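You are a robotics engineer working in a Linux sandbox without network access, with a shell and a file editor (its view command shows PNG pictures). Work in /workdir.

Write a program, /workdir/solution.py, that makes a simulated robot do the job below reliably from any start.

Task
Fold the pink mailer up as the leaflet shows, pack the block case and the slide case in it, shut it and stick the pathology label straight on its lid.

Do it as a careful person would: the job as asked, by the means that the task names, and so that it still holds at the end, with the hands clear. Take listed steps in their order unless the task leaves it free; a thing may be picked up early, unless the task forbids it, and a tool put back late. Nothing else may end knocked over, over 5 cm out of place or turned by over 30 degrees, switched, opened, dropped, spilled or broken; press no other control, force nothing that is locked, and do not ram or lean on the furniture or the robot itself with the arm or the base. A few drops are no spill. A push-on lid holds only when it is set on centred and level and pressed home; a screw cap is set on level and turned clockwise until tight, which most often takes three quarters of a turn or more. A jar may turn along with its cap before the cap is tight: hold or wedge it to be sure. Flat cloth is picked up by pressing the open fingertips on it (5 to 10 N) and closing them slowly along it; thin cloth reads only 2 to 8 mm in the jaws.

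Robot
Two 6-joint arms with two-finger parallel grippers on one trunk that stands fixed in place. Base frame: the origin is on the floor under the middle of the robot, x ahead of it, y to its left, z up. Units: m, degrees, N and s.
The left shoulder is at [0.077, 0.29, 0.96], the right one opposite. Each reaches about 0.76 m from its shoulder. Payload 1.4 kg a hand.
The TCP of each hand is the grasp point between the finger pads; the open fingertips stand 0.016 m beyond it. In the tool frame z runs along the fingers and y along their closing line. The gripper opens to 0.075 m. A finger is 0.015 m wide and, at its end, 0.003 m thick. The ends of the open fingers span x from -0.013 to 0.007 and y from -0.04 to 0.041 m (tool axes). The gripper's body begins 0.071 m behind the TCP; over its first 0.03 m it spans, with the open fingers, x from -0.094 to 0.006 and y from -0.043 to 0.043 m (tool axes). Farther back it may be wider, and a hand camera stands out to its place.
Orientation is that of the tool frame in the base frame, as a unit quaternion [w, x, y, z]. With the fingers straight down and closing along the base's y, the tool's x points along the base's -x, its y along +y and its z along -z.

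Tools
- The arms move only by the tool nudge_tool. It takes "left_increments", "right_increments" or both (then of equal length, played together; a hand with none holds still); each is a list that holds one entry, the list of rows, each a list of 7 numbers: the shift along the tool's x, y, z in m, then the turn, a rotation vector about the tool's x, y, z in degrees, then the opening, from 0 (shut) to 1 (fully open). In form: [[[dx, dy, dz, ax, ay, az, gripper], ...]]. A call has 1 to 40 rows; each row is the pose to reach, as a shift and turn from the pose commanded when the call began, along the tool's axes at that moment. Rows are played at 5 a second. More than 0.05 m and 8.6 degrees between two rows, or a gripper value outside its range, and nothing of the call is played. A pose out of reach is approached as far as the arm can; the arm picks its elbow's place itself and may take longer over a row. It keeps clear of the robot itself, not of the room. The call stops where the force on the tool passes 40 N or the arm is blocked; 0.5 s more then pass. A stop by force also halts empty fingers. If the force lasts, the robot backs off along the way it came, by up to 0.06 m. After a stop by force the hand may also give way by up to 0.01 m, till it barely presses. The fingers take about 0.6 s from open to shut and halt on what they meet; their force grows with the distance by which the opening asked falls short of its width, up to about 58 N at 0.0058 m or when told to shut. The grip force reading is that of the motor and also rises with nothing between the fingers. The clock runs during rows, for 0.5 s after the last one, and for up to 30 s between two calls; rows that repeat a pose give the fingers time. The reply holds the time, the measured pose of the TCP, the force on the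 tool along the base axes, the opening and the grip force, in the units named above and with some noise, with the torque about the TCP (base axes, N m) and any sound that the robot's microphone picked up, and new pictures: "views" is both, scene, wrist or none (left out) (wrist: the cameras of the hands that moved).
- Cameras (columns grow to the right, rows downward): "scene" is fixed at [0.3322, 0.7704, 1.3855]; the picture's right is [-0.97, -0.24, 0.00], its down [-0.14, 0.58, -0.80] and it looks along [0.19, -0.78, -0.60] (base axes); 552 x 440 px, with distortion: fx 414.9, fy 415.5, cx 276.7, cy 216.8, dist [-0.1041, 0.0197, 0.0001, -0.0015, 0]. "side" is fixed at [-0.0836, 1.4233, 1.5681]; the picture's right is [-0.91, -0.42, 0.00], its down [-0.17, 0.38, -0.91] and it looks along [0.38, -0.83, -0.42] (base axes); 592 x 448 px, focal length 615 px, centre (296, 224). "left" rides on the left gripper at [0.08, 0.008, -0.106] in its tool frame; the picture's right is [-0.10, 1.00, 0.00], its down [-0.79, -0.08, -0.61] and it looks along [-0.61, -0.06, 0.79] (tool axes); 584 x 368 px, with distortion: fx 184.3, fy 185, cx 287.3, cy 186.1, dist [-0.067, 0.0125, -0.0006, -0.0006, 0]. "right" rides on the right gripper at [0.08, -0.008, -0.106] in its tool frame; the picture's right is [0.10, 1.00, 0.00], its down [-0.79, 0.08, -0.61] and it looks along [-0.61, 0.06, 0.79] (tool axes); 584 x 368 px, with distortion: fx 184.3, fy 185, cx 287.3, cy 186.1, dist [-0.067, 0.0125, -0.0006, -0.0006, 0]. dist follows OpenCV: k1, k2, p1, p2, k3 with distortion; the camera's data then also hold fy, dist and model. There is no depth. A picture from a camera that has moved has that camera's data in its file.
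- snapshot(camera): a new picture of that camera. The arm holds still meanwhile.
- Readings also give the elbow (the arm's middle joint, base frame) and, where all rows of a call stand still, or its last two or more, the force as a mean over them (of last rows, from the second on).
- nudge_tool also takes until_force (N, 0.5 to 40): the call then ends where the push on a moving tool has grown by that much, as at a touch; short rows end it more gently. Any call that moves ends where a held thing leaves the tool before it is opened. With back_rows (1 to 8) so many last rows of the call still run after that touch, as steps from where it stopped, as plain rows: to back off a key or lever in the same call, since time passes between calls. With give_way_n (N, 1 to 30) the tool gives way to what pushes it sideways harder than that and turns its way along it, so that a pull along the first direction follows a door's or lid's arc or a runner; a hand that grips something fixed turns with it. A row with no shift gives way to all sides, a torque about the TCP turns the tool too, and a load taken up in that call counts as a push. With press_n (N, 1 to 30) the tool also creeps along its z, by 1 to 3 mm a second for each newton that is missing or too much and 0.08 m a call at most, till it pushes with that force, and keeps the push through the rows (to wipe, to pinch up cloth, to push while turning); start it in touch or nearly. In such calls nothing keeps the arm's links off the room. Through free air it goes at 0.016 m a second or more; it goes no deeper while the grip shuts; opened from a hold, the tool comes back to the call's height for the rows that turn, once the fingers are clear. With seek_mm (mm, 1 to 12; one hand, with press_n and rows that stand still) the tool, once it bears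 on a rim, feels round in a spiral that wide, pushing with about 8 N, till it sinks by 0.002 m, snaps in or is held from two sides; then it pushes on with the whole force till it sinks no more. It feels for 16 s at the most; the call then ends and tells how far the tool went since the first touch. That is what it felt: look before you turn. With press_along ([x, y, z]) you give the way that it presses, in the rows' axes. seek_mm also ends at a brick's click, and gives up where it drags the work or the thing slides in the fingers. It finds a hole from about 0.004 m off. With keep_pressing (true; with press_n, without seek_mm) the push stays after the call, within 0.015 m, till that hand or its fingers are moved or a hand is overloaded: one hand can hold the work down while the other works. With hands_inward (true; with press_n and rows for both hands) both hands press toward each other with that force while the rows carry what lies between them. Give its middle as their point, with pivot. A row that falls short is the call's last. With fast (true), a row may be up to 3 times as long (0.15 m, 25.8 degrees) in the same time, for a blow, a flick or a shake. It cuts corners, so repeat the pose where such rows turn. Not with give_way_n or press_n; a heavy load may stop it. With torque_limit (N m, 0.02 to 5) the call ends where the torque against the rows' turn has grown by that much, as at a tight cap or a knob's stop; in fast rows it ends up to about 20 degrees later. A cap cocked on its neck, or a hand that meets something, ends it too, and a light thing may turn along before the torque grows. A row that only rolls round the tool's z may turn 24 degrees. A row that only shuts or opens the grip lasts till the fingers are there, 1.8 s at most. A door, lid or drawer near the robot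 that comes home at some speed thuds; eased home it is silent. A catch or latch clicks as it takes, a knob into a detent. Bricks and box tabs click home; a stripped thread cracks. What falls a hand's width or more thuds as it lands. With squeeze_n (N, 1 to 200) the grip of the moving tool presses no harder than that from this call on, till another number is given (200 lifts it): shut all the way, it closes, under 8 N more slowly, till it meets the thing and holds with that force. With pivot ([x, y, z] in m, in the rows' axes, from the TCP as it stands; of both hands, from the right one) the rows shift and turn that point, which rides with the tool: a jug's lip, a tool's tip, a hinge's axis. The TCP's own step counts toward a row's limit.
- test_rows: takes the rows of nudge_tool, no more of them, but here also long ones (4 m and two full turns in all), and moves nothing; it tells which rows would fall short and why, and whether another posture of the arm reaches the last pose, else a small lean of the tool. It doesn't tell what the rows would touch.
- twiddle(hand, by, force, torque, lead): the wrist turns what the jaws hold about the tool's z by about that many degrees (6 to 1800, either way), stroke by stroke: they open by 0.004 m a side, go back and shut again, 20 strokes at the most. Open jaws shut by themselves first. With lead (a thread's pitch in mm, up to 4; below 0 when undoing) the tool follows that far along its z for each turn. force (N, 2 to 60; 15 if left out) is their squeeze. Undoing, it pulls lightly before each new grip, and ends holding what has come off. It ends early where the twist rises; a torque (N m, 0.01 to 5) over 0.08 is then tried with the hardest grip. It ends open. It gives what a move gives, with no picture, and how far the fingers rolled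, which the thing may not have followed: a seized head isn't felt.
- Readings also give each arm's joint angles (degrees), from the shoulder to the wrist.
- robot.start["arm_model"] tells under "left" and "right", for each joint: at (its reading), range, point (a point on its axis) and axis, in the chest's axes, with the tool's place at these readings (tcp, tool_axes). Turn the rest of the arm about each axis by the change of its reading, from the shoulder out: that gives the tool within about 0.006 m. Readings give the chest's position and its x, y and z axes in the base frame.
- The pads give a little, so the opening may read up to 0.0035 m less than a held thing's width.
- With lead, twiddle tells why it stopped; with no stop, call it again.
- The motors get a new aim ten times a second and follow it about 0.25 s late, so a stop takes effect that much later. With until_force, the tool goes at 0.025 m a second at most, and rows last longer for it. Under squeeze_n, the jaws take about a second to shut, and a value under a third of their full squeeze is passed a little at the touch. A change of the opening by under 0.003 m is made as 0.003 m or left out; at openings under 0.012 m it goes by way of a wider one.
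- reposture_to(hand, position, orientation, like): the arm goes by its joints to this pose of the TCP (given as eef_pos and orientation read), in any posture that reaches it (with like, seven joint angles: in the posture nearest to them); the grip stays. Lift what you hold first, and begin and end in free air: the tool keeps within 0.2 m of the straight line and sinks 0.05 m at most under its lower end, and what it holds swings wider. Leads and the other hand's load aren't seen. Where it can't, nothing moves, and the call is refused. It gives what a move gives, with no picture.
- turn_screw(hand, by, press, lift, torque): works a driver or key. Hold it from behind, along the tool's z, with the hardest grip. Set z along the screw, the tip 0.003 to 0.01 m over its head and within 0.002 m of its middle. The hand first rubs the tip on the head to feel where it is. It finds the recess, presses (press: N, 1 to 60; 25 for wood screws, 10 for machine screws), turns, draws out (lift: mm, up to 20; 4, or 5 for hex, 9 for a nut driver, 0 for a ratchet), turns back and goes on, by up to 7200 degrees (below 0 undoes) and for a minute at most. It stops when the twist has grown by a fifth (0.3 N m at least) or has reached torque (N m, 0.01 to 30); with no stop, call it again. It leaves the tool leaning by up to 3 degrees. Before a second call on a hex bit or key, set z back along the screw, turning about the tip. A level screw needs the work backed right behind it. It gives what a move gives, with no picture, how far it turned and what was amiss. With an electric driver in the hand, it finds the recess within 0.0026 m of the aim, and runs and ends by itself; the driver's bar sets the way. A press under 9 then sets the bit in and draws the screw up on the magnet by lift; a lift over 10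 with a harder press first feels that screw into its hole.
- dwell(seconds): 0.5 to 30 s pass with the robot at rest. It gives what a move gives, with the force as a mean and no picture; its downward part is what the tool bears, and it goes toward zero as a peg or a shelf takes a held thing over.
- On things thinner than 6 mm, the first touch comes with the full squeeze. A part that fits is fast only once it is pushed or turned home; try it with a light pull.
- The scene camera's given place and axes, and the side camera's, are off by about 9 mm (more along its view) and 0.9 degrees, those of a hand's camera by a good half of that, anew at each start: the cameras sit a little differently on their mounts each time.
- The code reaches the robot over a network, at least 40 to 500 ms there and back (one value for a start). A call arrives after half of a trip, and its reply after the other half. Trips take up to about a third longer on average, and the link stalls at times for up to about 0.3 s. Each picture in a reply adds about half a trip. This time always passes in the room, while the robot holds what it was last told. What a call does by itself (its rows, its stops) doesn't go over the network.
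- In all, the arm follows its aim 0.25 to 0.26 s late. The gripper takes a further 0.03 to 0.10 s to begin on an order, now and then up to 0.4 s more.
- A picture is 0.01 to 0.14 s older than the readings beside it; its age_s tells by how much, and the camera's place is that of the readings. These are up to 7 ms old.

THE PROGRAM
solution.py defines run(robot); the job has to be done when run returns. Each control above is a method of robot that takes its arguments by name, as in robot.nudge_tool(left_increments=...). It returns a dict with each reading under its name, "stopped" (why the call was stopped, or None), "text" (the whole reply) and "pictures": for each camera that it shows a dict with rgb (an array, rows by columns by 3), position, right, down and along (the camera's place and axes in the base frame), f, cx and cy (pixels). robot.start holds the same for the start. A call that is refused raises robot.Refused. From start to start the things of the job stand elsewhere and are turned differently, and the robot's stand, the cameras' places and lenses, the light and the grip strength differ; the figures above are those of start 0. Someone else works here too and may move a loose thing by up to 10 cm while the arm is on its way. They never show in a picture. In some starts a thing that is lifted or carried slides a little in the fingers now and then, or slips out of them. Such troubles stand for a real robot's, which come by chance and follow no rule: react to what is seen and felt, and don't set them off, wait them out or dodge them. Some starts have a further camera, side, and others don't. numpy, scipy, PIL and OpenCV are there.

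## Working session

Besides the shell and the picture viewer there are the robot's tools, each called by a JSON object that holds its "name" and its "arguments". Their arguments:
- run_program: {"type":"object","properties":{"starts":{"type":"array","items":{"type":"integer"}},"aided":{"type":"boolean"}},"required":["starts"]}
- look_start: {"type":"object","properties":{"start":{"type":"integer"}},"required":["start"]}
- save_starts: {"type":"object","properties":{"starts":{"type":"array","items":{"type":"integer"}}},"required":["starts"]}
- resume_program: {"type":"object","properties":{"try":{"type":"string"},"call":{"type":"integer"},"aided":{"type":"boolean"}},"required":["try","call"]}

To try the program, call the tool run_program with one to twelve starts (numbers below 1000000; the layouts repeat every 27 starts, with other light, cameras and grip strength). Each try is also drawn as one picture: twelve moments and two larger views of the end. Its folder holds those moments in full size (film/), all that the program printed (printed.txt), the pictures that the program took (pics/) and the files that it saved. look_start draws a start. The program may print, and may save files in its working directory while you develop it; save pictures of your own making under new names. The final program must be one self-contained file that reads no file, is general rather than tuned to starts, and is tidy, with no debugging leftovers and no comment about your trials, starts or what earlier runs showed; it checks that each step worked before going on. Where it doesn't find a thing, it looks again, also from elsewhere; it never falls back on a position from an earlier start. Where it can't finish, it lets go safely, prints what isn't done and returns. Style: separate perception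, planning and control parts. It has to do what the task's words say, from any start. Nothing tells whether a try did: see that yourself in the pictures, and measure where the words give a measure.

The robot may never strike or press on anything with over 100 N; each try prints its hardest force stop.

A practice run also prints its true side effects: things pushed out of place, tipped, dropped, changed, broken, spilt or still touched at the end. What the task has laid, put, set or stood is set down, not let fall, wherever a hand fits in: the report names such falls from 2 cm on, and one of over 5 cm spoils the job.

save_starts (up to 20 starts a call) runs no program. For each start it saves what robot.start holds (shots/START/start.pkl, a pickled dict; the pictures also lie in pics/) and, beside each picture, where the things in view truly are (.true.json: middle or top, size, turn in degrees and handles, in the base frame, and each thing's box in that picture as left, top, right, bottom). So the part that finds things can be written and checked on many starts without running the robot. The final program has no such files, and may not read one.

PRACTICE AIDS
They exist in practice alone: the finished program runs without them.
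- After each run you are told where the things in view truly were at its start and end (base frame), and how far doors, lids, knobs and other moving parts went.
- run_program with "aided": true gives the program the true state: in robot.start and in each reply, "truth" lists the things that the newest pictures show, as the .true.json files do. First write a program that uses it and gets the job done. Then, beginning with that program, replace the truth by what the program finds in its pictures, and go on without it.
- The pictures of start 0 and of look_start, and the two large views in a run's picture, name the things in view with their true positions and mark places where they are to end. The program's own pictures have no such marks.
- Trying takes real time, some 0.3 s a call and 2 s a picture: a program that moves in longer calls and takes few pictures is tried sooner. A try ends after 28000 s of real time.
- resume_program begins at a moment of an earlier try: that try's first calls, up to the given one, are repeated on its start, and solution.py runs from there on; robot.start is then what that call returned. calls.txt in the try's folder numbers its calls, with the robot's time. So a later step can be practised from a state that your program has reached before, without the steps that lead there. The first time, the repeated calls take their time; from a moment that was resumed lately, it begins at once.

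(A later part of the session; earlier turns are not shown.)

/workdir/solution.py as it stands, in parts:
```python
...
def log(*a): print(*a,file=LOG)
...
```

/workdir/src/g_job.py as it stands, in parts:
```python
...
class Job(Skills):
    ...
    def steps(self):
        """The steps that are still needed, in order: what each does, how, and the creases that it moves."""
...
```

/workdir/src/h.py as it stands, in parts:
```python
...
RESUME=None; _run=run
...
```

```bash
        def grip(tilt, lean):
            return reaching(turn(Z, 90) @ aim(lean, tilt), (9, 0, 13.5), PAD)

        def best_grip(case):
            def trial(*option):
                for place, opening, rise in ((case, 16, 0), (case, 16, 50), (home, 12, 0), (home, 12, 50)):
                    tool = shifted(place @ grip(*option), rise * Z)
                    yield self.planner.room(Stance(hand, tool, width + opening), self.mailer, None, ())

            self.planner.obstacles.pop(name, None)
            return grip(*self.planner.choose(product((0, 5, 10), (34, 30, 38)), trial, enough=8))

        self.park(OTHER[hand])
        case = self.hover(name, lambda place: shifted(best_grip(place), 45 * Z), STROKE)
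        self.arms.move(**{hand: [Way(case @ best_grip(case), width + 16, step=10)]})
        self.arms.settle(hand)
        self.arms.jaws(hand, 0.0, 3, squeeze_n=25)
        held = inverse(case) @ arm.tool
        try:
            self.arms.move(hold=0, **{hand: [Way(shifted(arm.tool, 50 * Z), step=14)]})
            self.check_hold(hand, name)
            self.travel(hand, shifted(home @ held, self.turned((0, -25, 90))), 0.0, load=apply(inverse(held), block_cloud(SIZES[name])))
            self.check_hold(hand, name)
            self.glance()
            seen = fit_thing(self.eyes.take(hand), name, arm.tool @ inverse(held))
            held = held if seen is None else inverse(seen) @ arm.tool
            target = self.mailer.place @ pose(turn(Z, -90), (*PLACES[name], CARD)) @ held
            self.arms.move(**{hand: [Way(shifted(target, 70 * Z), step=12), Way(shifted(target, 10 * Z), step=12)]})
            self.arms.move(**{hand: [Way(target, step=5), Way(force=-2 * Z, rows=2)]})
        except Failure:
            if arm.width > width - 8:
                self.travel(hand, shifted(case @ held, 30 * Z), 0.0, then=[Way(case @ held, step=6)])
            self.let_case_go(hand, width)
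            raise
        self.let_case_go(hand, width)
        self.check_packed(hand, name)

    def check_hold(self, hand, name):
        if abs(self.arms[hand].width - SIZES[name][1]) > 7:
            raise Failure(f'the {name} is not in the hand')

    def let_case_go(self, hand, width):
        self.arms.move(hold=0, options={'squeeze_n': 200}, **{hand: [
            Way(gap=width + 12, force=NO_FORCE, rows=1), Way(rows=1),
            Way(shifted(self.arms[hand].goal, self.turned((0, -12, 85))), step=14)]})

    def check_packed(self, hand, name):
        floor = self.mailer.point('floor', *PLACES[name], CARD)
        for _ in self.visit(hand, [viewpoint(facing(hand, *view), floor, 290) for view in TOP_VIEWS]):
            place = find_thing(self.eyes.take(hand), name, floor[2])
            if place is not None and np.linalg.norm(place[:3, 3] - floor) < 30:
                return self.done.add(name)

'''
job+=cut('start_tuck').rstrip('\n')+"\n        self.look(hand, {'tuck': rest})\n\n"
t=cut('set_wing')
t=sub(t,"        sign = SIDES[hand]\n","        sign = SIDES[hand]\n        if self.arms[hand].force.any():\n            self.let_go(hand, 26, 45 * Z)\n")
job+=t.rstrip('\n')+"\n        self.look(hand, {f'{hand} wing': 96})\n\n"
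t=cut('shut_lid')
t=sub(t,"        inward = self.hold_rim(","        if self.arms[OTHER[hand]].force.any():\n            self.let_go(OTHER[hand], 26, 45 * Z)\n        inward = self.hold_rim(")
t=sub(t,"self.let_go(OTHER[hand], 30, -35 * self.arms[OTHER[hand]].goal[:3, 2])","self.let_go(OTHER[hand], 30)")
job+=t.rstrip('\n')+"\n        self.look(hand, {'lid': 91, 'tuck': 89})\n\n"
job+='''    def take_label(self, hand='right'):
        """Pinch the label's overhanging end and peel it off the feeder."""
        hold = reaching(aim(60, 0, 90), (0, 13 - SIZES['label'][1] / 2, 0))
        label = self.hover('label', lambda place: shifted(backed_off(hold, 45), 20 * Z), 30.0)
        self.planner.obstacles.pop('label')
        around = label @ shifted(hold, (0, -2, -4))
        self.arms.move(**{hand: [Way(backed_off(around, 35), step=10), Way(around, step=8)]})
        self.arms.settle(hand)
        self.arms.move(**{hand: [Way(label @ hold, rows=2)]})
        self.arms.jaws(hand, 0.0, 3)
        self.arms.move(**{hand: [Way(label @ shifted(hold, (0, -back, up)), step=6)
                                 for back, up in ((2, 12), (12, 30), (35, 55), (50, 80))]})

    def lay_label(self, hand='right'):
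        """Set the label's far end on the lid, roll the rest down, and let go while the other hand presses it."""
        other, pitch, free, half = OTHER[hand], 55, 74, SIZES['label'][1] / 2
        droop = 90 - pitch + 6

        def on_lid(rotation, y, z=0, with_point=TIP):
            return self.mailer.place @ reaching(rotation, np.r_[PLACES['label'], RIM] + (0, y, z), with_point)

        def held(slope, gap=0.0):
            reach, rotation = free * np.interp(slope, (0, droop), (0.985, 1)), aim(pitch, 0, 90)
            return on_lid(rotation, half - reach * cos(slope), reach * sin(slope), TIP - np.sign(rotation[2, 1]) * gap / 2 * Y)

        def trial(rotation):
            yield self.planner.room(Stance(other, on_lid(rotation, 12), 0.0, -6 * Z), self.mailer, Stance(hand, held(3)), ('lid',))

        self.travel(hand, shifted(held(droop), 55 * Z), 0.0)
        self.glance()
        self.arms.move(**{hand: [Way(shifted(held(droop), 22 * Z), step=8)]})
        self.arms.settle(hand)
        hanging = shifted(on_lid(turn(X, -droop), half, 0, half * Y), self.arms[hand].tool[:3, 3] - held(droop)[:3, 3])
        seen = self.find_label(other, hanging, 8)
        wanted, found = (flat_pose(*apply(place, half * Y)[:2], yaw_of(place), 0) for place in (hanging, seen))
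        correction = wanted @ inverse(found)
        rotation, = self.planner.choose([(aim(back, inward, -spin),) for back, inward, spin in
                                         product((0, -12, 12), (35, 45, 25), (0, 45, 90))], trial)
        self.arms.move(**{hand: [Way(shifted(correction @ held(droop), 10 * Z), step=6)]})
        self.arms.settle(hand)
        self.arms.move(**{hand: [Way(correction @ held(slope), step=4) for slope in (droop, droop - 8, 25, 18, 12, 7, 3)]})
        self.travel(other, on_lid(rotation, 22, 25), 0.0, then=[Way(on_lid(rotation, 22), step=7), Way(force=-6 * Z, rows=2)])
        self.arms.move(**{hand: [Way(correction @ held(3, 12), 12.0, rows=3)] + [
            Way(shifted(correction @ held(3, 12), self.turned(shift)), step=step)
            for shift, step in (((0, -20, 0), 4), ((0, -40, 20), 6), ((90, -40, 40), 20))]})
        for y in (34, 17, 0, -17, -34):
            self.arms.move(**{other: [Way(force=NO_FORCE, rows=1), Way(shifted(self.arms[other].goal, 16 * Z)), Way(on_lid(rotation, y, 16)),
                                      Way(on_lid(rotation, y), step=6), Way(force=-6 * Z, rows=2), Way(rows=2)]})
        self.let_up(other)
        self.done.add('label')

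    def find_label(self, hand, place, tilt):
        """The label's pose near an expected one."""
        for _ in self.visit(hand, [viewpoint(facing(hand, *view), place[:3, 3], 240) for view in
                                   ((0, 30, 90), (-10, 40, 90), (0, 45, 45), (10, 20, 90))]):
            seen = fit_thing(self.eyes.take(hand), 'label', place, tilt)
            if seen is not None:
                return seen
        raise Failure('the label is not where it should be')

    def stick_label(self):
        self.take_label()
        self.lay_label()

    def steps(self):
        """The steps that are still needed, in order: what each does, how, and the creases that it moves."""
        angles, done = self.mailer.angles, self.done

        def bent(side):
            return self.mailer.point(f'{side} inner', 215 * SIDES[side], 0)[2] - self.mailer.place[2, 3] > 15

        if 'right side' not in done:
            if angles['back'] < 10 and not self.is_placed():
                yield 'sliding the blank into place', self.slide, []
            if len(self.eyes.series) < 2:
                yield 'studying the blank', self.study, []
            if angles['front'] < 25:
                yield 'raising the front wall', self.raise_front, ['front', 'left front ear']
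            if angles['front'] < 76:
                yield 'folding the front wall', self.set_front, ['front']
            for hand in HANDS:
                front, back = f'{hand} front ear', f'{hand} back ear'
                if angles[front] < 78:
                    yield f'folding the {front}', partial(self.set_front_ear, hand), [front]
                if angles[back] < 10:
                    yield f'raising the {back}', partial(self.start_back_ear, hand), [back]
                if angles[back] < 72:
                    yield f'folding the {back}', partial(self.set_back_ear, hand), [back]
        for side, close in (('right', self.close_right), ('left', self.close_left)):
            creases = [f'{side} {part}' for part in ('outer', 'top', 'inner')]
            if f'{side} side' not in done:
                if not bent(side):
                    yield f'raising the {side} side', partial(self.start_side, side), creases
                yield f'rolling the {side} side over', close, ['back', *creases]
        for name in CASES:
            if name not in done:
                yield f'packing the {name}', partial(self.pack, name), []
        if angles['lid'] < 84:
            if angles['tuck'] < 30:
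                yield 'folding the tuck flap', self.start_tuck, ['tuck']
            for hand in SIDES:
                if angles[f'{hand} wing'] < 84:
                    yield f'folding the {hand} wing', partial(self.set_wing, hand), [f'{hand} wing']
            yield 'shutting the lid', partial(self.shut_lid, 'left'), ['lid', 'tuck']
        if 'label' not in done:
            yield 'sticking the label on', self.stick_label, []

    def attempt(self, action, creases):
        """Do a step; if it goes wrong, let go and see how things stand."""
        try:
            action()
        except Failure:
            self.withdraw()
            self.look('left', {name: self.mailer.angles[name] for name in creases})

    def work(self):
        self.survey()
        tries = Counter()
        while step := next(self.steps(), None):
            name, action, creases = step
            tries[name] += 1
            if tries[name] > (14 if action == self.slide else 5):
                raise Failure(f'{name} did not work')
            self.attempt(action, creases)


def run(robot):
    job = Job(robot)
    try:
        job.work()
    except (Failure, robot.Refused) as failure:
        left = [name for name, _, _ in job.steps()] if job.table else ['everything']
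        print(f'Stopped: {failure}. Not done: {", ".join(left)}.')
    job.withdraw()
'''
open('src/g_job.py','w').write(job)
import os; os.remove('src/f_job.py')

p='src/a_geom.py'; s=open(p).read()
s=s.replace("from collections import namedtuple\n","from collections import Counter, namedtuple\nfrom contextlib import suppress\n").replace("import permutations, product","import chain, permutations, product")
open(p,'w').write(s)
p='src/e_plan.py'; s=open(p).read()
s=sub(s,"def reaching(",'''def facing(hand, back, inward, spin):
    """The same in the base frame, mirrored for the left hand."""
    return turn(Z, SQUARE) @ aim(back, -SIDES[hand] * inward, SIDES[hand] * spin)


def reaching(''')
s=sub(s,"reaching(turn(Z, SQUARE) @ aim(20, -SIDES[hand] * lean), apply(place, spot))","reaching(facing(hand, 20, lean, 0), apply(place, spot))")
s=sub(s,"        return [moment(part, *option)[1] for part in np.linspace(0, share, count)]","        return moment(share, *option)[0], [moment(part, *option)[1] for part in np.linspace(0, share, count)]")
s=sub(s,'''"""Both hands' poses, row by row, to drag the blank toward a stop as far as they can."""''','''"""How far toward a stop both hands can drag the blank, and their poses row by row."""''')
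s=sub(s,"    def stance(self, hand):",'''    def avoid(self, name, place):
        """Keep the hands off a case, or off the label and the feeder under it."""
        half_size = np.divide(SIZES[name], 2)
        self.obstacles[name] = shifted(place, half_size[2] * Z), half_size
        if name == 'label':
            self.obstacles['feeder'] = place @ pose(position=(0, 40, -37)), np.array([50, 55, 37])

    def stance(self, hand):''')
open(p,'w').write(s)
p='src/d_see.py'; s=open(p).read()
a=s.index("def fit_thing"); b=s.index("def find_thing")
s=s[:a]+'''def fit_thing(pictures, name, place, tilt=0.1):
    """A case's or the label's pose near a rough one, or None."""
    def changed(values):
        return moved(place, values) @ from_twist(np.r_[0, 0, 0, values[4:], 0])

    result = fit(pictures, lambda values: thing_faces(name, changed(values)),
                 (12, 12, 3, 8, tilt, tilt), COLOURS[name], (9, 7, 5, 3, 2, 2))
    return changed(result.values) if result.support > 0.45 else None


'''+s[b:]
open(p,'w').write(s)
EOF
cat > src/h.py <<'EOF'


# ---------------- development harness ----------------
import pickle, os, sys, copy, signal, time, traceback
def _alarm(*a): raise SystemExit('WATCHDOG')
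signal.signal(signal.SIGALRM,_alarm)
np.set_printoptions(precision=1, suppress=True, linewidth=170)
TRUTH_NAME={n:'pink mailer '+{'front':'front wall','back':'back wall','tuck':'tuck flap'}.get(n,n.replace('outer','outer wall').replace('inner','inner wall').replace(' top',' wall top').replace(' wing',' lid wing')) for n in CREASES}
SHORT={n:{'front':'F','back':'B','lid':'Lid','tuck':'Tk'}.get(n,''.join(w[0] for w in n.split()).upper()) for n in CREASES}
LOG=open('log.txt','w',buffering=1); SPY=JOB=None; STOP_AT=None; TWEAK={}
def log(*a): print(*a,file=LOG)
def vec(v,f='%.1f'): return '['+' '.join(f%x for x in v)+']'
def angs(a,fresh=None): return ' '.join('%s=%.0f%s'%(SHORT[n],v,'' if fresh is None or n in fresh else '?') for n,v in a.items() if abs(v)>2.5)
class Spy:
    def __init__(s,robot):
        global SPY; SPY=s
        s.r=robot; s.start=robot.start; signal.alarm(300); s.Refused=robot.Refused; s.n=0; s.truth={}; s.angles=dict.fromkeys(CREASES,0.); s.fresh=set(); s.time=0; s.note(robot.start)
    def note(s,r):
        s.time=r.get('time',s.time)
        if 'left_ft_force' in r: s.last=r
        for t in r.get('truth') or ():
            s.truth[t['name']]=t
            for n in CREASES:
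                if t['name']==TRUTH_NAME[n]: s.angles[n]=t['now']; s.fresh.add(n)
    def __getattr__(s,name):
        f=getattr(s.r,name)
        def call(**k):
            if name!='snapshot': s.fresh=set()
            signal.alarm(1500); r=f(**k); s.n+=name!='snapshot'; s.note(r); signal.alarm(300)
            if s.n>1500: raise SystemExit('TOO MANY CALLS')
            for l in r['text'].split('\n'):
                if l and name!='snapshot' and not l.startswith(('left_','right_','chest','time','left joints','right joints','truth')): log('   >>',s.n,l[:160])
            return r
        return call
    def place(s,name='pink mailer'):
        t=s.truth.get('pathology label' if name=='label' else name)
        return t and flat_pose(t['centre'][0]*1e3,t['centre'][1]*1e3,t['yaw'],740 if name=='pink mailer' else t['centre'][2]*1e3-t['size'][2]*500)
    def text(s):
        t=s.truth.get('pink mailer')
        return t and 'M(%.0f %.0f %.0f|%g t%g) '%(*np.multiply(t['centre'],1e3)-(0,0,740),t['yaw'],t['tilt'])+angs(s.angles,s.fresh)
def wrapm(cls,name):
    def deco(g):
        if cls is None: f=globals()[name]; globals()[name]=lambda *a,**k:g(f,*a,**k)
        else: f=getattr(cls,name); setattr(cls,name,lambda *a,**k:g(f,*a,**k))
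    return deco
def caller():
    return '<'.join([f.name for f in traceback.extract_stack()[::-1] if f.name[0] not in '<_' and f.name not in('caller','move','attempt','work','run','call')][:3])
@wrapm(Arms,'move')
def _move(f,A,*a,**k):
    f(A,*a,**k); Bi=inverse(JOB.mailer.place); o=[]
    for h in HANDS:
        if h in k or A[h].force.any():
            p=apply(Bi@A[h].tool,TIP); o.append('%s%s e%s F%s w%.1f'%(h[0].upper(),vec(p,'%.0f'),vec(p-apply(Bi@A[h].goal,TIP)),vec(Bi[:3,:3]@A[h].felt,'%.0f'),A[h].width)+(' g%.0f'%A[h].grip if A[h].grip>3 else ''))
    log('  ',SPY.n,caller(),*o)
    if TWEAK.get('peek') and any(w in caller() for w in TWEAK['peek']):
        for c in TWEAK.get('cams',[h for h in HANDS if h in k]): SPY.snapshot(camera=c)
        log('        ',SPY.text())
@wrapm(Planner,'rooms')
def _rooms(f,P,*a):
    r=f(P,*a)
    if min(r)<min(getattr(P,'why',[1e9])): P.why=np.round(r)
    return r
@wrapm(Planner,'choose')
def _choose(f,P,options,trial,**k):
    seen=[]
    def t(*o):
        P.why=[1e9]; seen.append([o,None,False])
        for r in trial(*o): seen[-1][1]=P.why; yield r
        seen[-1][2]=True
    try: return f(P,options,t,**k)
    finally:
        pr=lambda o:[x if np.size(x)<4 else '.' for x in o if not hasattr(x,'tool')]
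        if os.environ.get('WHY'):
            for o,w,_ in seen[:40]: log('        ',pr(o),w)
        done=[x for x in seen if x[2]]
        if done: log('   choose %.0f'%min(done[-1][1]),caller(),len(seen),pr(done[-1][0]),done[-1][1])
def rel(a,b): d=inverse(b)@a; return vec(d[:3,3])+'%.1f'%yaw_of(d)
def pack_pic(p): return dict(hand=p.hand,joints=p.joints,slack=p.slack,rgb=np.uint8(np.clip(p.rgb+.5,0,255)),blocked=np.packbits(p.blocked>.5),offsets=p.camera.arm.offsets,error=p.camera.error,given=p.camera.given,focal=p.camera.focal)
def dump(kind,pictures,**k):
    if 'FAKE' in globals(): return
    os.makedirs('looks',exist_ok=True); i=len(os.listdir('looks'))
    pickle.dump(dict(kind=kind,n=SPY.n,pics=[pack_pic(p) for p in pictures],truth=SPY.truth,true_angles=SPY.angles,fresh=SPY.fresh,**k),open('looks/%03d.pkl'%i,'wb')); return i
@wrapm(None,'fit')
def _fit(f,*a,**k):
    global LAST_FIT; LAST_FIT=f(*a,**k); return LAST_FIT
LAST_FIT=Fit(0,0,0)
@wrapm(None,'track_mailer')
def _track(f,pictures,mailer,unsure):
    t=time.process_time(); m=f(pictures,mailer,unsure); i=dump('mailer',pictures,place=mailer.place,angles=mailer.angles,unsure=unsure,seen=m and (m.place,m.angles))
    log(' SEE#%s %.2f %.0fs'%(i,LAST_FIT.support,time.process_time()-t),'NONE' if m is None else vec(place_of(m))+' moved'+rel(m.place,mailer.place)+' '+angs(m.angles))
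    if SPY.truth and m:
        d={n:m.angles[n]-SPY.angles[n] for n in SPY.fresh}; log('   true',SPY.text(),'| err',rel(m.place,SPY.place()),'!!' if max(map(abs,d.values()),default=0)>7 else '',angs(d))
    return m
@wrapm(None,'find_thing')
def _thing(f,pictures,name,z):
    p=f(pictures,name,z); i=dump('thing',pictures,name=name,z=z,seen=p); t=SPY.place(name)
    log(' THING#%s'%i,name,'%.2f'%LAST_FIT.support,'NONE' if p is None else vec(p[:3,3])+'%.1f'%yaw_of(p)+(' err'+rel(p,t) if t is not None else '')); return p
@wrapm(None,'fit_thing')
def _fthing(f,pictures,name,place,*a):
    p=f(pictures,name,place,*a)
    if 'find_thing' not in caller(): log(' HELD#%s'%dump('held',pictures,name=name,place=place,seen=p),name,'%.2f'%LAST_FIT.support,'NONE' if p is None else rel(p,place))
    return p
@wrapm(Eyes,'calibrate')
def _cal(f,E,pictures,blank):
    m=f(E,pictures,blank); i=dump('cal',pictures,place=blank.place,seen=m and (m.place,m.angles))
    log(' CAL#%s'%i,'%d/%d'%(len(E.series[-1][1]) if m else 0,len(pictures)),'NONE' if m is None else vec(place_of(m))+('err'+rel(m.place,SPY.place()) if SPY.truth else '')+' strain'+vec([abs(p.jitter/JOINT_SLACK).max() for p in pictures]),*[vec(E.arms[h].offsets)+vec(E[h].error) for h in HANDS]); return m
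@wrapm(Failure,'__init__')
def _fail(f,e,*a): f(e,*a); log(' FAILURE',*a,caller())
def state(job):
    return dict(n=SPY.n,arms={h:job.arms[h].__dict__ for h in HANDS},mailer=(job.mailer.place,job.mailer.angles),table=job.table.__dict__,things=job.things,done=job.done,obstacles=job.planner.obstacles,
        cams={h:(job.eyes[h].error,job.eyes[h].gains,job.eyes[h].given) for h in HANDS},series=len(job.eyes.series),angles=SPY.angles,truth=SPY.truth)
@wrapm(Job,'attempt')
def _attempt(f,job,action,creases):
    name=next(job.steps())[0]
    if STOP_AT and any(w in name for w in STOP_AT): pickle.dump(state(job),open('ck_%d.pkl'%SPY.n,'wb')); log('== stop at call',SPY.n); raise SystemExit
    log('==',name,'| call',SPY.n,'%.0fs'%SPY.time); pickle.dump(state(job),open('ck_%d.pkl'%SPY.n,'wb'))
    f(job,action,creases)
@wrapm(Job,'__init__')
def _init(f,job,robot):
    global JOB; f(job,robot); JOB=job
def restore(job,path):
    d=pickle.load(open('/workdir/runs/'+path+'.pkl','rb')); SPY.n=d['n']; SPY.angles=d['angles']; SPY.truth=d['truth']
    job.mailer=Mailer(*d['mailer']); job.table=Table.__new__(Table); job.table.__dict__=d['table']; job.things=d['things']; job.done=d['done']; job.planner.obstacles=d['obstacles']; job.eyes.series=[None]*d['series']; job.survey=lambda:None
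    for h in HANDS:
        job.arms[h].__dict__.update(d['arms'][h]); job.eyes[h].error,job.eyes[h].gains,job.eyes[h].given=d['cams'][h]
        if 'FAKE' in globals(): FAKE.cmd[h]=job.arms[h].command; FAKE.nudge_tool(**{h+'_increments':[[[0]*6+[job.arms[h].gap/75]]]})
RESUME=None; _run=run
def run(robot):
    if RESUME: wrapm(Job,'__init__')(lambda f,job,r:(f(job,r),restore(job,RESUME))[0])
    try: _run(Spy(robot))
    except SystemExit as e: log('EXIT',e)
    except Exception: log(traceback.format_exc()); print(traceback.format_exc()[-600:])
    log('== end call',SPY.n,'%.0fs'%SPY.time,SPY.text())
EOF
echo "" > dev/m0.py
cat > dev/fake.py <<'EOF'
# kinematic stand-in for the robot: runs solution.py offline (perception replaced by expectation).  fake.py START  -> /tmp/fake/START/log.txt
import sys,pickle,json,os,numpy as np,cv2
from scipy.spatial.transform import Rotation as R_
N=int(sys.argv[1]); os.makedirs(f'/tmp/fake/{N}',exist_ok=True); os.chdir(f'/tmp/fake/{N}')
G={'__name__':'sol'}; src=open(os.environ.get('SOL','/workdir/solution.py')).read(); i=src.index('# ---------------- development harness'); exec(compile(src[:i],'solution.py','exec'),G)
globals().update({k:v for k,v in G.items() if k[0]!='_' and k!='run'})
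T={t['name']:t for c in ('side','scene','left','right') if os.path.exists(f'/workdir/shots/{N}/pics/000_{c}.true.json') for t in json.load(open(f'/workdir/shots/{N}/pics/000_{c}.true.json'))['things']}
tp=lambda t,z:flat_pose(t['centre'][0]*1e3,t['centre'][1]*1e3,t['yaw'],z)
L=tp(T['pathology label'],823); TH={'label':L,'block case':L@pose(turn(Z,0),(0,-100.6,-75)),'slide case':L@pose(turn(Z,0),(0,-172.6,-75))}
for n in CASES:
    if n in T: TH[n]=tp(T[n],748)
EDGE=json.load(open('/workdir/dev/edges.json'))[str(N)]
def _table(s,pics):
    s.slant,s.near=0,EDGE; loc=apply(inverse(L),np.dstack([GRID,0*GRID[...,0]]))
    free=np.uint8(~((abs(loc[...,0])<82)&(abs(loc[...,1]+51)<162))&(GRID[...,0]<EDGE+450)&(GRID[...,0]>=170))
    s.distances=CELL*(distance_transform_edt(free)-distance_transform_edt(1-free))
Table.__init__=_table
def _cal(E,p,b): E.series.append((0,p)); return Mailer(tp(T['pink mailer'],740)) if len(E.series)==1 else b
Eyes.calibrate=_cal; Eyes.take=lambda s,*h:[]
def _find(p,n,z):
    if abs(z-743)<1: return G['JOB'].mailer.place@pose(turn(Z,-90),(*PLACES[n],3))
    return TH[n]
G.update(find_mailer=lambda p,m,*a:m,track_mailer=lambda p,m,u:m,find_thing=_find,fit_thing=lambda p,n,pl,*a:pl)
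exec(compile('\n'*src[:i].count('\n')+src[i:],'solution.py','exec'),G)
class Fake:
    class Refused(Exception): pass
    def __init__(s,n):
        s.start=pickle.load(open(f'/workdir/shots/{n}/start.pkl','rb')); s.start.pop('truth',0); s.r={k:v for k,v in s.start.items() if k!='pictures'}
        s.cmd={h:read_tool(s.start,h) for h in HANDS}; s.r['text']=''; s.r['stopped']=None; s.case=0
    def nudge_tool(s,**k):
        n=max(len(v[0]) for a,v in k.items() if 'incre' in a); worst=1e9
        for i in range(n):
            worst=min(worst,arms_apart({h:s.cmd[h]@from_twist(np.array(k[h+'_increments'][0][i][:6])*[1e3,1e3,1e3,1,1,1]) if h+'_increments' in k else s.cmd[h] for h in s.cmd}))
        if worst<5: G['log']('   !! arms apart %.0f'%worst)
        if 'squeeze_n' in k: s.case=0 if k['squeeze_n']>100 else .031 if 'block case' in G['JOB'].done else .045
        for h in s.cmd:
            if h+'_increments' in k:
                rows=np.array(k[h+'_increments'][0]); assert len(rows)<=40
                s.cmd[h]=s.cmd[h]@from_twist(rows[-1,:6]*[1e3,1e3,1e3,1,1,1]); arm=G['JOB'].arms[h]
                M=forward(h,solve(h,arm.goal)-arm.offsets); x,y,z,w=R_.from_matrix(M[:3,:3]).as_quat()
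                s.r[h+'_eef_pos']=M[:3,3]/1e3; s.r[h+'_orientation']=[w,x,y,z]; s.r[h+'_grip_width']=max(rows[-1,6]*.075,.002,s.case*(h=='right'))
        s.r['time']+=len(rows)*.2+.7; s.r['text']='chest click'; s.r['left_grip_force']=s.r['right_grip_force']=15.; return dict(s.r)
    def dwell(s,seconds): s.r['time']+=seconds; return dict(s.r)
    def snapshot(s,camera): return dict(text='',stopped=None,pictures={camera:s.start['pictures'].get(camera)})
G['FAKE']=f=Fake(N); G['run'](f)
EOF
cat > dev/edges.py <<'EOF'
exec(open('/workdir/dev/lib.py').read())
out={}
for s in range(27):
    st=pickle.load(open(f'/workdir/shots/{s}/start.pkl','rb')); A=Arms(_R(st)); E=Eyes(A); r=[]
    for h in HANDS:
        try: r.append(Table([Picture(E[h],st['pictures'][h],A)]).near)
        except Exception as e: pass
    out[s]=round(float(np.mean(r))); print(s,np.round(r),end='; ')
json.dump(out,open('/workdir/dev/edges.json','w'))
EOF
sed -i 's/^class _A:/LIB=1\nclass _A:/' dev/lib.py; python3 dev/edges.py; ./mk dev/m0.py && time timeout 500 python3 dev/fake.py 20; grep "^==\|FAIL\|!!\|choose" /tmp/fake/20/log.txt | cut -c1-170; tail -5 /tmp/fake/20/log.txt
```

```text
0 [269. 269.]; 1 [361. 379.]; 2 [205. 233.]; 3 [262. 266.]; 4 [217. 342.]; 5 [255. 273.]; 6 [269. 258.]; 7 [236. 217.]; 8 [274. 295.]; 9 [376. 346.]; 10 [307. 308.]; 11 [245. 264.]; 12 [277. 376.]; 13 [281. 344.]; 14 [266. 258.]; 15 [312. 332.]; 16 [336. 341.]; 17 [272. 313.]; 18 [315. 416.]; 19 [235. 246.]; 20 [271. 266.]; 21 [270. 297.]; 22 [221. 220.]; 23 [259. 272.]; 24 [278. 318.]; 25 [218. 229.]; 26 [375. 411.]; == sliding the blank into place | call 12 37s
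   choose 20 stroke<slide 2 [1, 20, array([-184.,    0.,    3.]), array([184.,   0.,   3.])] [121.  53.  20.  50.  58.  40.  83. 410. 404. 416. 396.]
== studying the blank | call 17 49s
== raising the front wall | call 29 91s
   choose 6 fit_beside<hold_down<raise_front 36 [None] [159. 137.  20.  46. 116.  40.   6. 279. 274. 286. 266.]
== raising the front wall | call 35 110s
   choose 9 fit_beside<hold_down<raise_front 36 [None] [159. 137.  20.  46. 116.  40.   9. 279. 274. 286. 266.]
== folding the front wall | call 43 137s
   choose 20 fit_beside<hold_down<push_over 25 [] [ 24. 165.  20.  50.  23.  20.  22. 123. 119. 124. 109.]
== folding the left front ear | call 53 167s
   choose 17 fit_beside<hold_down<set_front_ear 37 [(30,)] [146. 134.  20.  17. 115.  40.  83. 223. 217. 238. 228.]
== raising the left back ear | call 60 195s
   choose 20 fit_beside<hold_down<start_back_ear 1 [None] [110. 199.  20.  50.  70.  40.  44. 342. 336. 349. 329.]
== folding the left back ear | call 67 212s
   choose 20 fit_beside<hold_down<push_over 1 [] [185. 178.  20.  39.  71.  23.  46. 291. 285. 297. 277.]
== folding the right front ear | call 78 231s
   choose 9 fit_beside<hold_down<set_front_ear 216 [(30,)] [123.  88.  20.  50.  12.   9.   9. 319. 313. 325. 305.]
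== raising the right back ear | call 84 259s
   choose 14 fit_beside<hold_down<start_back_ear 7 [None] [152. 129.  20.  50.  62.  14.  28. 273. 267. 279. 259.]
== folding the right back ear | call 91 279s
   choose 14 fit_beside<hold_down<push_over 7 [] [152. 133.  20.  21.  62.  14.  28. 273. 267. 279. 259.]
== raising the right side | call 102 298s
   choose 14 fit_beside<hold_down<start_side 7 [None] [152. 133.  20.  50.  62.  14.  28. 273. 267. 279. 259.]
== rolling the right side over | call 108 316s
   choose 9 fit_beside<hold_down<raise_back 24 [None] [ 92.  24.  20.  50.  22.  12.   9. 303. 297. 309. 289.]
   choose 11 raise_back<close_right 5 [8, 56.0] [ 95.  53.  20.  50.  11.  16.  38. 298. 292. 305. 285.]
   choose 10 raise_back<close_right 7 [-3, 86] [ 69.  22.  20.  50.  16.  10.  10. 322. 316. 328. 308.]
   choose 15 roll_over<close_right 1 [30] [196.  63.  20.  50.  70.  15.  35. 147. 141. 158. 183.]
== raising the left side | call 127 372s
== rolling the left side over | call 132 392s
   choose 8 roll_over<close_left 3 [30] [150.  58.  20.   8.  81.  11.  26. 294. 288. 301. 281.]
== packing the block case | call 142 420s
   choose 7 best_grip<hover<pack 9 [5, 30] [178.  66.  20.  50.  55.   7.   8. 193. 205. 185.]
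   choose 7 best_grip<hover<pack 9 [5, 30] [178.  66.  20.  50.  55.   7.   8. 193. 205. 185.]
   choose 7 best_grip<pack 9 [5, 30] [178.  66.  20.  50.  55.   7.   8. 193. 205. 185.]
== packing the slide case | call 152 453s
   choose 6 best_grip<hover<pack 9 [0, 30] [150.  64.  20.  50.  57.   6.   6. 260. 240.]
   choose 6 best_grip<hover<pack 9 [0, 30] [150.  64.  20.  50.  57.   6.   6. 260. 240.]
   choose 6 best_grip<pack 9 [0, 30] [150.  64.  20.  50.  57.   6.   6. 260. 240.]
== folding the tuck flap | call 163 486s
   choose 20 fit_beside<hold_wall<start_tuck 1 [(12, 88)] [ 30. 153.  20.  50. 127.  32.  42.  91. 111.]
== folding the right wing | call 172 521s
   choose 1 fit_beside<hold_wall<push_over 12 [] [111. 120.  20.  21.  59.   5.   1. 173. 179.]
== folding the left wing | call 183 546s
   choose 9 fit_beside<hold_wall<push_over 144 [] [ 53.  76.  20.   9.  97.  18.  23. 290. 277.]
== shutting the lid | call 198 591s
   choose 20 fit_beside<hold_rim<shut_lid 2 [25] [114.  75.  20.  39. 113.  39.  78. 233. 232.]
== sticking the label on | call 219 640s
   choose 20 lay_label<stick_label 3 ['.'] [172. 182.  20.  26. 101.  40.  79. 201.]
== end call 240 706s None
   237 let_up<lay_label<stick_label L[20 -34 91] e[-0.0 -0.0 0.0] F[-1 -0 0] w2.0 g15
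   238 travel<park<withdraw L[-275 -101 174] e[0.0 0.0 0.0] F[-1 -0 0] w2.0 g15
   239 travel<park<withdraw R[405 -102 174] e[0.0 0.0 0.0] F[0 0 0] w12.0 g15
   240 travel<park<withdraw L[-275 -101 174] e[0.0 0.0 0.0] F[-1 -0 0] w2.0 g15
== end call 240 706s None
real	0m24.471s
user	0m23.976s
sys	0m0.223s
```

```bash
cd /workdir && sed -i 's/float(np.mean(r))/float(np.min(r))/' dev/edges.py && python3 dev/edges.py >/dev/null && cat > dev/all.sh <<'EOF'
#!/bin/bash
# fake-run layouts; prints one line each
cp /workdir/solution.py /tmp/sol_all.py
printf "%s\n" "$@" | OMP_NUM_THREADS=1 OPENBLAS_NUM_THREADS=1 SOL=/tmp/sol_all.py xargs -P2 -I{} sh -c 'timeout 400 python3 /workdir/dev/fake.py {} > /tmp/fake_{}.out 2>&1'
for s in "$@"; do f=/tmp/fake/$s/log.txt
 echo "$s: slides $(grep -c '== sliding' $f) at $(grep -A40 '== raising the front' $f | grep -m1 SEE | grep -o '\[[^]]*\]' | head -1) then $(grep SEE $f | tail -1| grep -o '\[[^]]*\]' | head -1) $(tail -1 $f | cut -c8-22) $(head -c 90 /tmp/fake_$s.out) $(grep FAILURE $f | sort | uniq -c | sort -rn | head -3 | cut -c6-90 | tr '\n' ';') $(grep -c '!!' $f)!"
done
EOF
chmod +x dev/all.sh; time dev/all.sh 0 1 8 17 2 4
```

```text
0: slides 1 at [410.0 145.0 -90.0] then [410.0 145.0 -90.0] call 102 276s N Stopped: folding the right front ear did not work. Not done: folding the right front ear,   5  FAILURE there is no room for the hands choose<fit_beside<hold_down; 1  FAILURE folding the right front ear did not work ; 1  FAILURE a pose is out of the right arm's reach commands<let_go<withdraw; 0!
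1: slides 2 at [500.0 95.0 -90.0] then [430.0 45.0 -90.0] call 138 408s N Stopped: raising the right back ear did not work. Not done: raising the right back ear, fo  5  FAILURE a pose is out of the right arm's reach commands<catch<start_back_ear; 1  FAILURE raising the right back ear did not work ; 0!
8: slides 2 at [415.0 150.0 -90.0] then [415.0 150.0 -90.0] call 107 293s N Stopped: folding the right front ear did not work. Not done: folding the right front ear,   5  FAILURE there is no room for the hands choose<fit_beside<hold_down; 1  FAILURE folding the right front ear did not work ; 0!
17: slides 3 at [410.0 45.0 -90.0] then [410.0 45.0 -90.0] call 250 732s N   0!
2: slides 2 at [405.0 170.0 -90.0] then [405.0 170.0 -90.0] call 107 282s N Stopped: folding the right front ear did not work. Not done: folding the right front ear,   5  FAILURE there is no room for the hands choose<fit_beside<hold_down; 1  FAILURE folding the right front ear did not work ; 1  FAILURE a pose is out of the left arm's reach commands<let_go<withdraw; 0!
4: slides 2 at [405.0 80.0 -90.0] then [405.0 80.0 -90.0] call 156 469s N Stopped: rolling the right side over did not work. Not done: rolling the right side over,   4  FAILURE there is no room for the hands choose<raise_back<close_right; 1  FAILURE there is no room for the hands choose<roll_over<close_right; 1  FAILURE rolling the right side over did not work ; 0!
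real	1m21.144s
user	2m32.437s
sys	0m1.735s
```

{"name": "run_program", "arguments": {"starts": [20,17], "aided": true}}

```text
start 20: the program ran to its end; ended at 604 s after 227 calls; force stops 1, the hardest at 40 N; side effects: none; picture: runs/056_start20/film.png
truly, at the start (base frame, m): pink mailer middle [0.389, 0.033, 0.741], turned -87.0 degrees; block case middle [0.563, -0.236, 0.758], turned -87.0 degrees; pink mailer inside top [0.393, 0.034, 0.743], turned -87.0 degrees; slide case middle [0.491, -0.24, 0.757], turned -87.0 degrees; pathology label middle [0.664, -0.231, 0.823], turned -87.0 degrees; pink mailer front wall middle [0.306, 0.029, 0.741], turned to 0.0 degrees (shut 90.0, open 0.0); pink mailer left front ear middle [0.303, 0.132, 0.741], turned to -0.0 degrees (shut 90.0, open 0.0); pink mailer right front ear middle [0.312, -0.073, 0.741], turned to -0.0 degrees (shut 90.0, open 0.0); pink mailer left outer wall middle [0.384, 0.148, 0.741], turned to -0.0 degrees (shut 90.0, open 0.0); pink mailer right outer wall middle [0.395, -0.081, 0.741], turned to -0.0 degrees (shut 90.0, open 0.0); pink mailer right inner wall middle [0.398, -0.15, 0.741], turned to -0.0 degrees (shut 90.0, open 0.0); pink mailer left wall top middle [0.382, 0.183, 0.741], turned to -0.0 degrees (shut 90.0, open 0.0); pink mailer right wall top middle [0.396, -0.116, 0.741], turned to -0.0 degrees (shut 90.0, open 0.0); pink mailer back wall middle [0.472, 0.037, 0.741], turned to -0.0 degrees (shut 90.0, open 0.0); pink mailer left inner wall middle [0.38, 0.217, 0.741], turned to -0.0 degrees (shut 90.0, open 0.0); pink mailer left back ear middle [0.466, 0.14, 0.741], turned to 0.0 degrees (shut 90.0, open 0.0)
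truly, at the end (base frame, m): pink mailer middle [0.433, 0.157, 0.778], turned -98.0 degrees; block case middle [0.563, -0.236, 0.758], turned -87.0 degrees; pink mailer inside top [0.437, 0.156, 0.776], turned -98.0 degrees; slide case middle [0.491, -0.24, 0.757], turned -87.0 degrees; pathology label middle [0.664, -0.231, 0.823], turned -87.0 degrees; pink mailer left front ear middle [0.443, 0.236, 0.826], turned to 90.1 degrees (shut 90.0, open 0.0); pink mailer left wall top middle [0.453, 0.305, 0.778], turned to 0.3 degrees (shut 90.0, open 0.0); pink mailer left inner wall middle [0.458, 0.339, 0.779], turned to 0.1 degrees (shut 90.0, open 0.0); pink mailer left outer wall middle [0.449, 0.271, 0.778], turned to 0.3 degrees (shut 90.0, open 0.0); pink mailer front wall middle [0.414, 0.159, 0.839], turned to 80.6 degrees (shut 90.0, open 0.0); pink mailer left back ear middle [0.51, 0.23, 0.764], turned to 80.8 degrees (shut 90.0, open 0.0); pink mailer right front ear middle [0.421, 0.079, 0.825], turned to 93.4 degrees (shut 90.0, open 0.0); pink mailer back wall middle [0.501, 0.148, 0.742], turned to 44.4 degrees (shut 90.0, open 0.0); pink mailer right outer wall middle [0.436, 0.052, 0.795], turned to 51.0 degrees (shut 90.0, open 0.0); dispatch board middle [0.613, -0.233, 0.744], turned -87.0 degrees; pink mailer right inner wall middle [0.476, 0.037, 0.838], turned to 9.0 degrees (shut 90.0, open 0.0)
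truly, parts that move: pink mailer front wall turns from 90 (shut) to 0 (open) degrees: 0 at the start, 0 to 145.4 on the way, 80.6 at the end; pink mailer left front ear turns from 90 (shut) to 0 (open) degrees: -0 at the start, -28.3 to 158.4 on the way, 90.1 at the end; pink mailer right front ear turns from 90 (shut) to 0 (open) degrees: -0 at the start, -24.8 to 159.1 on the way, 93.4 at the end; pink mailer left outer wall turns from 90 (shut) to 0 (open) degrees: -0 at the start, -0 to 0.7 on the way, 0.3 at the end; pink mailer right outer wall turns from 90 (shut) to 0 (open) degrees: -0 at the start, -0.3 to 90.7 on the way, 51 at the end; pink mailer right inner wall turns from 90 (shut) to 0 (open) degrees: -0 at the start, -0 to 21.4 on the way, 9 at the end; pink mailer left wall top turns from 90 (shut) to 0 (open) degrees: -0 at the start, -0.1 to 0.4 on the way, 0.3 at the end; pink mailer right wall top turns from 90 (shut) to 0 (open) degrees: -0 at the start, -0.1 to 90.8 on the way, 48.3 at the end
Stopped: the mailer is not to be seen. Not done: rolling the right side over, raising the left side, rolling the left side over, packing the block case, packing the slide case, folding the tuck flap, folding the right wing, folding the left wing, shutting the lid, sticking the label on.

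start 17: the program ran to its end; ended at 604 s after 231 calls; force stops 0; side effects: none; picture: runs/056_start17/film.png
truly, at the start (base frame, m): pink mailer middle [0.415, -0.028, 0.741], turned 53.0 degrees; block case middle [0.54, -0.28, 0.758], turned -88.0 degrees; pink mailer inside top [0.412, -0.026, 0.743], turned 53.0 degrees; slide case middle [0.468, -0.281, 0.757], turned -88.0 degrees; pathology label middle [0.641, -0.277, 0.823], turned -88.0 degrees; pink mailer lid middle [0.284, 0.072, 0.741], turned to -0.0 degrees (shut 90.0, open 0.0); pink mailer left lid wing middle [0.227, -0.004, 0.741], turned to 0.0 degrees (shut 90.0, open 0.0); pink mailer tuck flap middle [0.223, 0.119, 0.741], turned to -0.0 degrees (shut 90.0, open 0.0); pink mailer back wall middle [0.349, 0.022, 0.741], turned to -0.0 degrees (shut 90.0, open 0.0); pink mailer left inner wall middle [0.303, -0.174, 0.741], turned to -0.0 degrees (shut 90.0, open 0.0); pink mailer left back ear middle [0.288, -0.06, 0.741], turned to 0.0 degrees (shut 90.0, open 0.0); pink mailer left wall top middle [0.324, -0.147, 0.741], turned to -0.0 degrees (shut 90.0, open 0.0); pink mailer right lid wing middle [0.342, 0.147, 0.741], turned to 0.0 degrees (shut 90.0, open 0.0); pink mailer left front ear middle [0.417, -0.159, 0.741], turned to -0.0 degrees (shut 90.0, open 0.0); pink mailer left outer wall middle [0.345, -0.12, 0.741], turned to -0.0 degrees (shut 90.0, open 0.0); pink mailer right back ear middle [0.412, 0.103, 0.741], turned to 0.0 degrees (shut 90.0, open 0.0)
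truly, at the end (base frame, m): pink mailer middle [0.419, 0.053, 0.742], turned -94.0 degrees; block case middle [0.54, -0.28, 0.758], turned -88.0 degrees; pink mailer inside top [0.423, 0.053, 0.743], turned -94.0 degrees; slide case middle [0.468, -0.281, 0.757], turned -88.0 degrees; pathology label middle [0.641, -0.277, 0.823], turned -88.0 degrees; pink mailer left front ear middle [0.365, 0.159, 0.771], turned to 20.9 degrees (shut 90.0, open 0.0); pink mailer left inner wall middle [0.433, 0.236, 0.742], turned to 0.0 degrees (shut 90.0, open 0.0); pink mailer left wall top middle [0.43, 0.203, 0.742], turned to -0.0 degrees (shut 90.0, open 0.0); pink mailer left outer wall middle [0.427, 0.168, 0.742], turned to -0.0 degrees (shut 90.0, open 0.0); pink mailer right inner wall middle [0.405, -0.13, 0.741], turned to 0.0 degrees (shut 90.0, open 0.0); pink mailer right wall top middle [0.407, -0.096, 0.742], turned to -0.0 degrees (shut 90.0, open 0.0); pink mailer front wall middle [0.35, 0.058, 0.768], turned to 56.8 degrees (shut 90.0, open 0.0); pink mailer left back ear middle [0.508, 0.149, 0.742], turned to 0.1 degrees (shut 90.0, open 0.0); pink mailer right front ear middle [0.343, -0.044, 0.767], turned to 0.4 degrees (shut 90.0, open 0.0); dispatch board middle [0.59, -0.278, 0.744], turned -88.0 degrees; pink mailer right outer wall middle [0.41, -0.062, 0.742], turned to -0.0 degrees (shut 90.0, open 0.0)
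truly, parts that move: pink mailer lid turns from 90 (shut) to 0 (open) degrees: -0 at the start, -0.1 to -0 on the way, -0 at the end; pink mailer left lid wing turns from 90 (shut) to 0 (open) degrees: 0 at the start, 0 to 0.1 on the way, 0 at the end; pink mailer tuck flap turns from 90 (shut) to 0 (open) degrees: -0 at the start, -0 to 0.1 on the way, 0.1 at the end; pink mailer back wall turns from 90 (shut) to 0 (open) degrees: -0 at the start, -0 to 0.1 on the way, -0 at the end; pink mailer left inner wall turns from 90 (shut) to 0 (open) degrees: -0 at the start, -0 to -0 on the way, 0 at the end; pink mailer left back ear turns from 90 (shut) to 0 (open) degrees: 0 at the start, 0 to 0.1 on the way, 0.1 at the end; pink mailer left wall top turns from 90 (shut) to 0 (open) degrees: -0 at the start, -0 to 0.3 on the way, -0 at the end; pink mailer right lid wing turns from 90 (shut) to 0 (open) degrees: 0 at the start, 0 to 0 on the way, 0 at the end
Stopped: folding the front wall did not work. Not done: folding the front wall, folding the left front ear, raising the left back ear, folding the left back ear, folding the right front ear, raising the right back ear, folding the right back ear, raising the right side, rolling the right side over, raising the left side, rolling the left side over, packing the block case, packing the slide case, folding the tuck flap, folding the right wing, folding the left wing, shutting the lid, sticking the label on.
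```

```bash
cd /workdir
cat > dev/l.sh <<'EOF'
#!/bin/bash
# summary of a run's log: l.sh 056_start20
grep "^==\|FAIL\|SEE\|true\|CAL\|THING\|HELD\|>>\|EXIT\|Error" /workdir/runs/$1/log.txt | grep -v "${X:-@@@}" | cut -c1-${W:-230}
EOF
chmod +x dev/l.sh; dev/l.sh 056_start20 | head -120
```

```text
 CAL#0 6/6 [390.0 32.8 -87.3]err[0.2 1.0 -1.1]-0.3 strain[0.9 0.6 0.6 0.6 0.7 0.4] [-0.0 -0.4 0.1 -0.2 -0.9 -3.4][2.2 5.0 -1.8 0.3 -0.1 -0.0] [-0.4 -0.2 0.1 0.1 -0.8 -0.4][-3.1 3.2 -2.3 -0.4 -0.1 -0.0]
 THING#1 block case 0.70 [563.9 -237.0 748.3]-86.9 err[1.1 0.9 0.3]0.1
 THING#2 slide case 0.18 NONE
 THING#3 label 0.23 NONE
== sliding the blank into place | call 12 42s
 SEE#4 0.87 0s [391.8 33.0 -87.4] moved[-0.1 1.8 0.0]-0.1 
   true M(389 33 1|-87 t0)  | err [0.1 2.8 -1.1]-0.4  
 SEE#5 0.88 0s [404.0 49.3 -89.3] moved[10.8 3.7 0.0]-0.6 
   true M(401 50 2|-89 t0)  | err [0.8 2.9 -1.1]-0.3  
== sliding the blank into place | call 17 63s
 SEE#6 0.87 0s [403.9 48.2 -89.4] moved[1.1 -0.1 0.0]-0.1 
   true M(401 50 2|-89 t0)  | err [1.8 2.8 -1.1]-0.4  
 SEE#7 0.90 0s [409.1 50.5 -90.7] moved[4.5 -5.9 0.0]-0.7 
   true M(406 51 2|-91 t0)  | err [0.4 3.1 -1.1]0.3  
== studying the blank | call 22 75s
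 CAL#8 10/10 [405.3 52.0 -90.6]err[-1.0 -0.8 -1.7]0.4 strain[1.6 0.8 1.2 1.4 1.7 1.8 1.3 1.4 1.0 1.1] [-0.4 -0.4 0.8 -0.7 -1.0 -3.7][2.4 4.8 -4.1 0.4 -0.1 0.0] [-0.4 -0.2 0.6 -0.5 -1.0 -0.4][-3.1 1.8 -3.6 -0.5 -0.1 -0.1]
 THING#9 block case 0.69 [564.2 -237.6 746.3]-87.0 err[1.6 1.1 -1.7]0.0
 THING#10 slide case 0.19 NONE
 THING#11 label 0.23 NONE
== raising the front wall | call 34 126s
 SEE#12 0.85 1s [404.2 51.5 -90.9] moved[0.5 -1.1 0.0]-0.2 LFE=17
   true M(406 51 1|-91 t0) LFE=18 | err [-0.5 -1.9 -1.7]0.1  
== raising the front wall | call 40 154s
 SEE#13 0.77 3s [407.5 54.6 -92.1] moved[-3.1 3.3 0.0]-1.2 F=49 LFE=-3
   true M(408 52 1|-92 t0) F=48 LFE=-3 | err [-2.6 -0.6 -1.7]-0.1  
== folding the front wall | call 48 186s
 SEE#14 0.86 1s [409.2 53.3 -92.2] moved[1.2 1.7 0.0]-0.1 F=87 RFE=-9 LFE=-5
   true M(408 52 1|-92 t0) F=86 RFE=-11 LFE=-4 | err [-1.4 1.2 -1.7]-0.2  
== folding the left front ear | call 60 224s
 SEE#15 0.80 1s [408.2 54.5 -92.0] moved[-1.1 -1.0 0.0]0.2 F=86 RFE=-10 LFE=93
   true M(408 52 1|-92 t0) F=85 RFE=-11 LFE=93 | err [-2.5 0.1 -1.7]-0.0  
== raising the left back ear | call 67 259s
 SEE#16 0.79 1s [405.1 54.1 -92.4] moved[0.5 -3.1 0.0]-0.4 F=84 RFE=-9 LFE=93 LBE=11
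   true M(408 52 1|-92 t0) F=85 RFE=-11 LFE=93 LBE=11 | err [-2.0 -3.0 -1.7]-0.4  
== folding the left back ear | call 74 280s
 SEE#17 0.83 1s [406.5 54.5 -92.6] moved[-0.5 1.4 0.0]-0.2 F=84 RFE=-9 LFE=94 LBE=101
   true M(408 52 1|-92 t0) F=85 RFE=-11 LFE=93 LBE=100 | err [-2.5 -1.5 -1.7]-0.6  
== folding the right front ear | call 87 307s
 SEE#18 0.80 1s [408.5 52.3 -92.4] moved[2.2 2.1 0.0]0.2 F=85 RFE=93 LFE=93 LBE=101
   true M(408 52 1|-92 t0) F=85 RFE=94 LFE=93 LBE=100 | err [-0.3 0.5 -1.7]-0.4  
== raising the right back ear | call 93 342s
 SEE#19 0.77 1s [405.4 56.8 -91.1] moved[-4.4 -3.3 0.0]1.3 F=86 RFE=93 RBE=12 LFE=93 LBE=102
   true M(408 56 1|-91 t0) F=85 RFE=94 RBE=13 LFE=93 LBE=100 | err [-0.7 -2.6 -1.7]-0.1  
== folding the right back ear | call 100 365s
 SEE#20 0.75 1s [406.9 56.6 -91.1] moved[0.1 1.5 0.0]-0.0 F=86 RFE=93 RBE=96 LFE=93 LBE=102
   true M(408 56 1|-91 t0) F=85 RFE=94 RBE=98 LFE=93 LBE=100 | err [-0.6 -1.2 -1.7]-0.1  
== raising the right side | call 111 389s
 SEE#21 0.80 2s [405.5 56.4 -91.2] moved[0.3 -1.4 0.0]-0.1 F=86 RFE=92 RBE=98 RO=14 LFE=92 LBE=104
   true M(408 56 1|-91 t0) F=85 RFE=94 RBE=98 RO=12 LFE=93 LBE=100 | err [-0.3 -2.5 -1.7]-0.2  RI=-3 LBE=4
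== rolling the right side over | call 117 410s
 SEE#22 0.73 1s [407.7 56.5 -91.5] moved[-0.1 2.2 0.0]-0.4 F=86 B=85 Tk=-3 RFE=93 RBE=96 RO=6 RT=3 LFE=93 LBE=79
   true M(409 56 2|-92 t0) F=85 B=86 RFE=94 RBE=98? RO=6? LFE=93 LBE=77 | err [-0.4 -1.3 -1.7]0.5  
 FAILURE the right side wall does not lock lock_side<close_right
 SEE#23 0.74 5s [408.6 70.6 -94.2] moved[-14.1 0.5 0.0]-2.7 F=85 B=41 RFE=94 RBE=95 RO=51 RT=54 RI=3 LFE=91 LBE=79
   true M(409 69 1|-94 t0) F=84 B=42 RFE=94 RBE=98 RO=51 RT=49 RI=9 LFE=93 LBE=81 | err [-1.6 -0.5 -1.7]-0.2  RI=-6 RT=6
== rolling the right side over | call 155 520s
   >> 162 stops so far: 1, the hardest at 40 N
   >> 162 stopped in row 3 (left hand): the force on the tool passed its limit at 40 N (the readings are from after the stop); the commanded pose is now the measured one
 FAILURE a move was cut short: stopped in row 3 (left hand): the force on the tool passed its limit at 40 N (the readings are from after the stop); the commanded pose is now the measured one play<raise_back<close_right
   >> 163 stops so far: 1, the hardest at 40 N
   >> 164 stops so far: 1, the hardest at 40 N
   >> 165 stops so far: 1, the hardest at 40 N
   >> 166 stops so far: 1, the hardest at 40 N
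   >> 167 stops so far: 1, the hardest at 40 N
   >> 168 stops so far: 1, the hardest at 40 N
 SEE#24 0.12 9s NONE
   >> 169 stops so far: 1, the hardest at 40 N
 SEE#25 0.23 10s NONE
   >> 170 stops so far: 1, the hardest at 40 N
 SEE#26 0.12 10s NONE
 FAILURE the mailer is not to be seen look
   >> 171 stops so far: 1, the hardest at 40 N
   >> 172 stops so far: 1, the hardest at 40 N
   >> 173 stops so far: 1, the hardest at 40 N
== end call 173 604s M(433 157 38|-98 t44) F=81 B=44 RFE=93 RBE=98? RO=51 RT=48? RI=9 LFE=90 LBE=81
```

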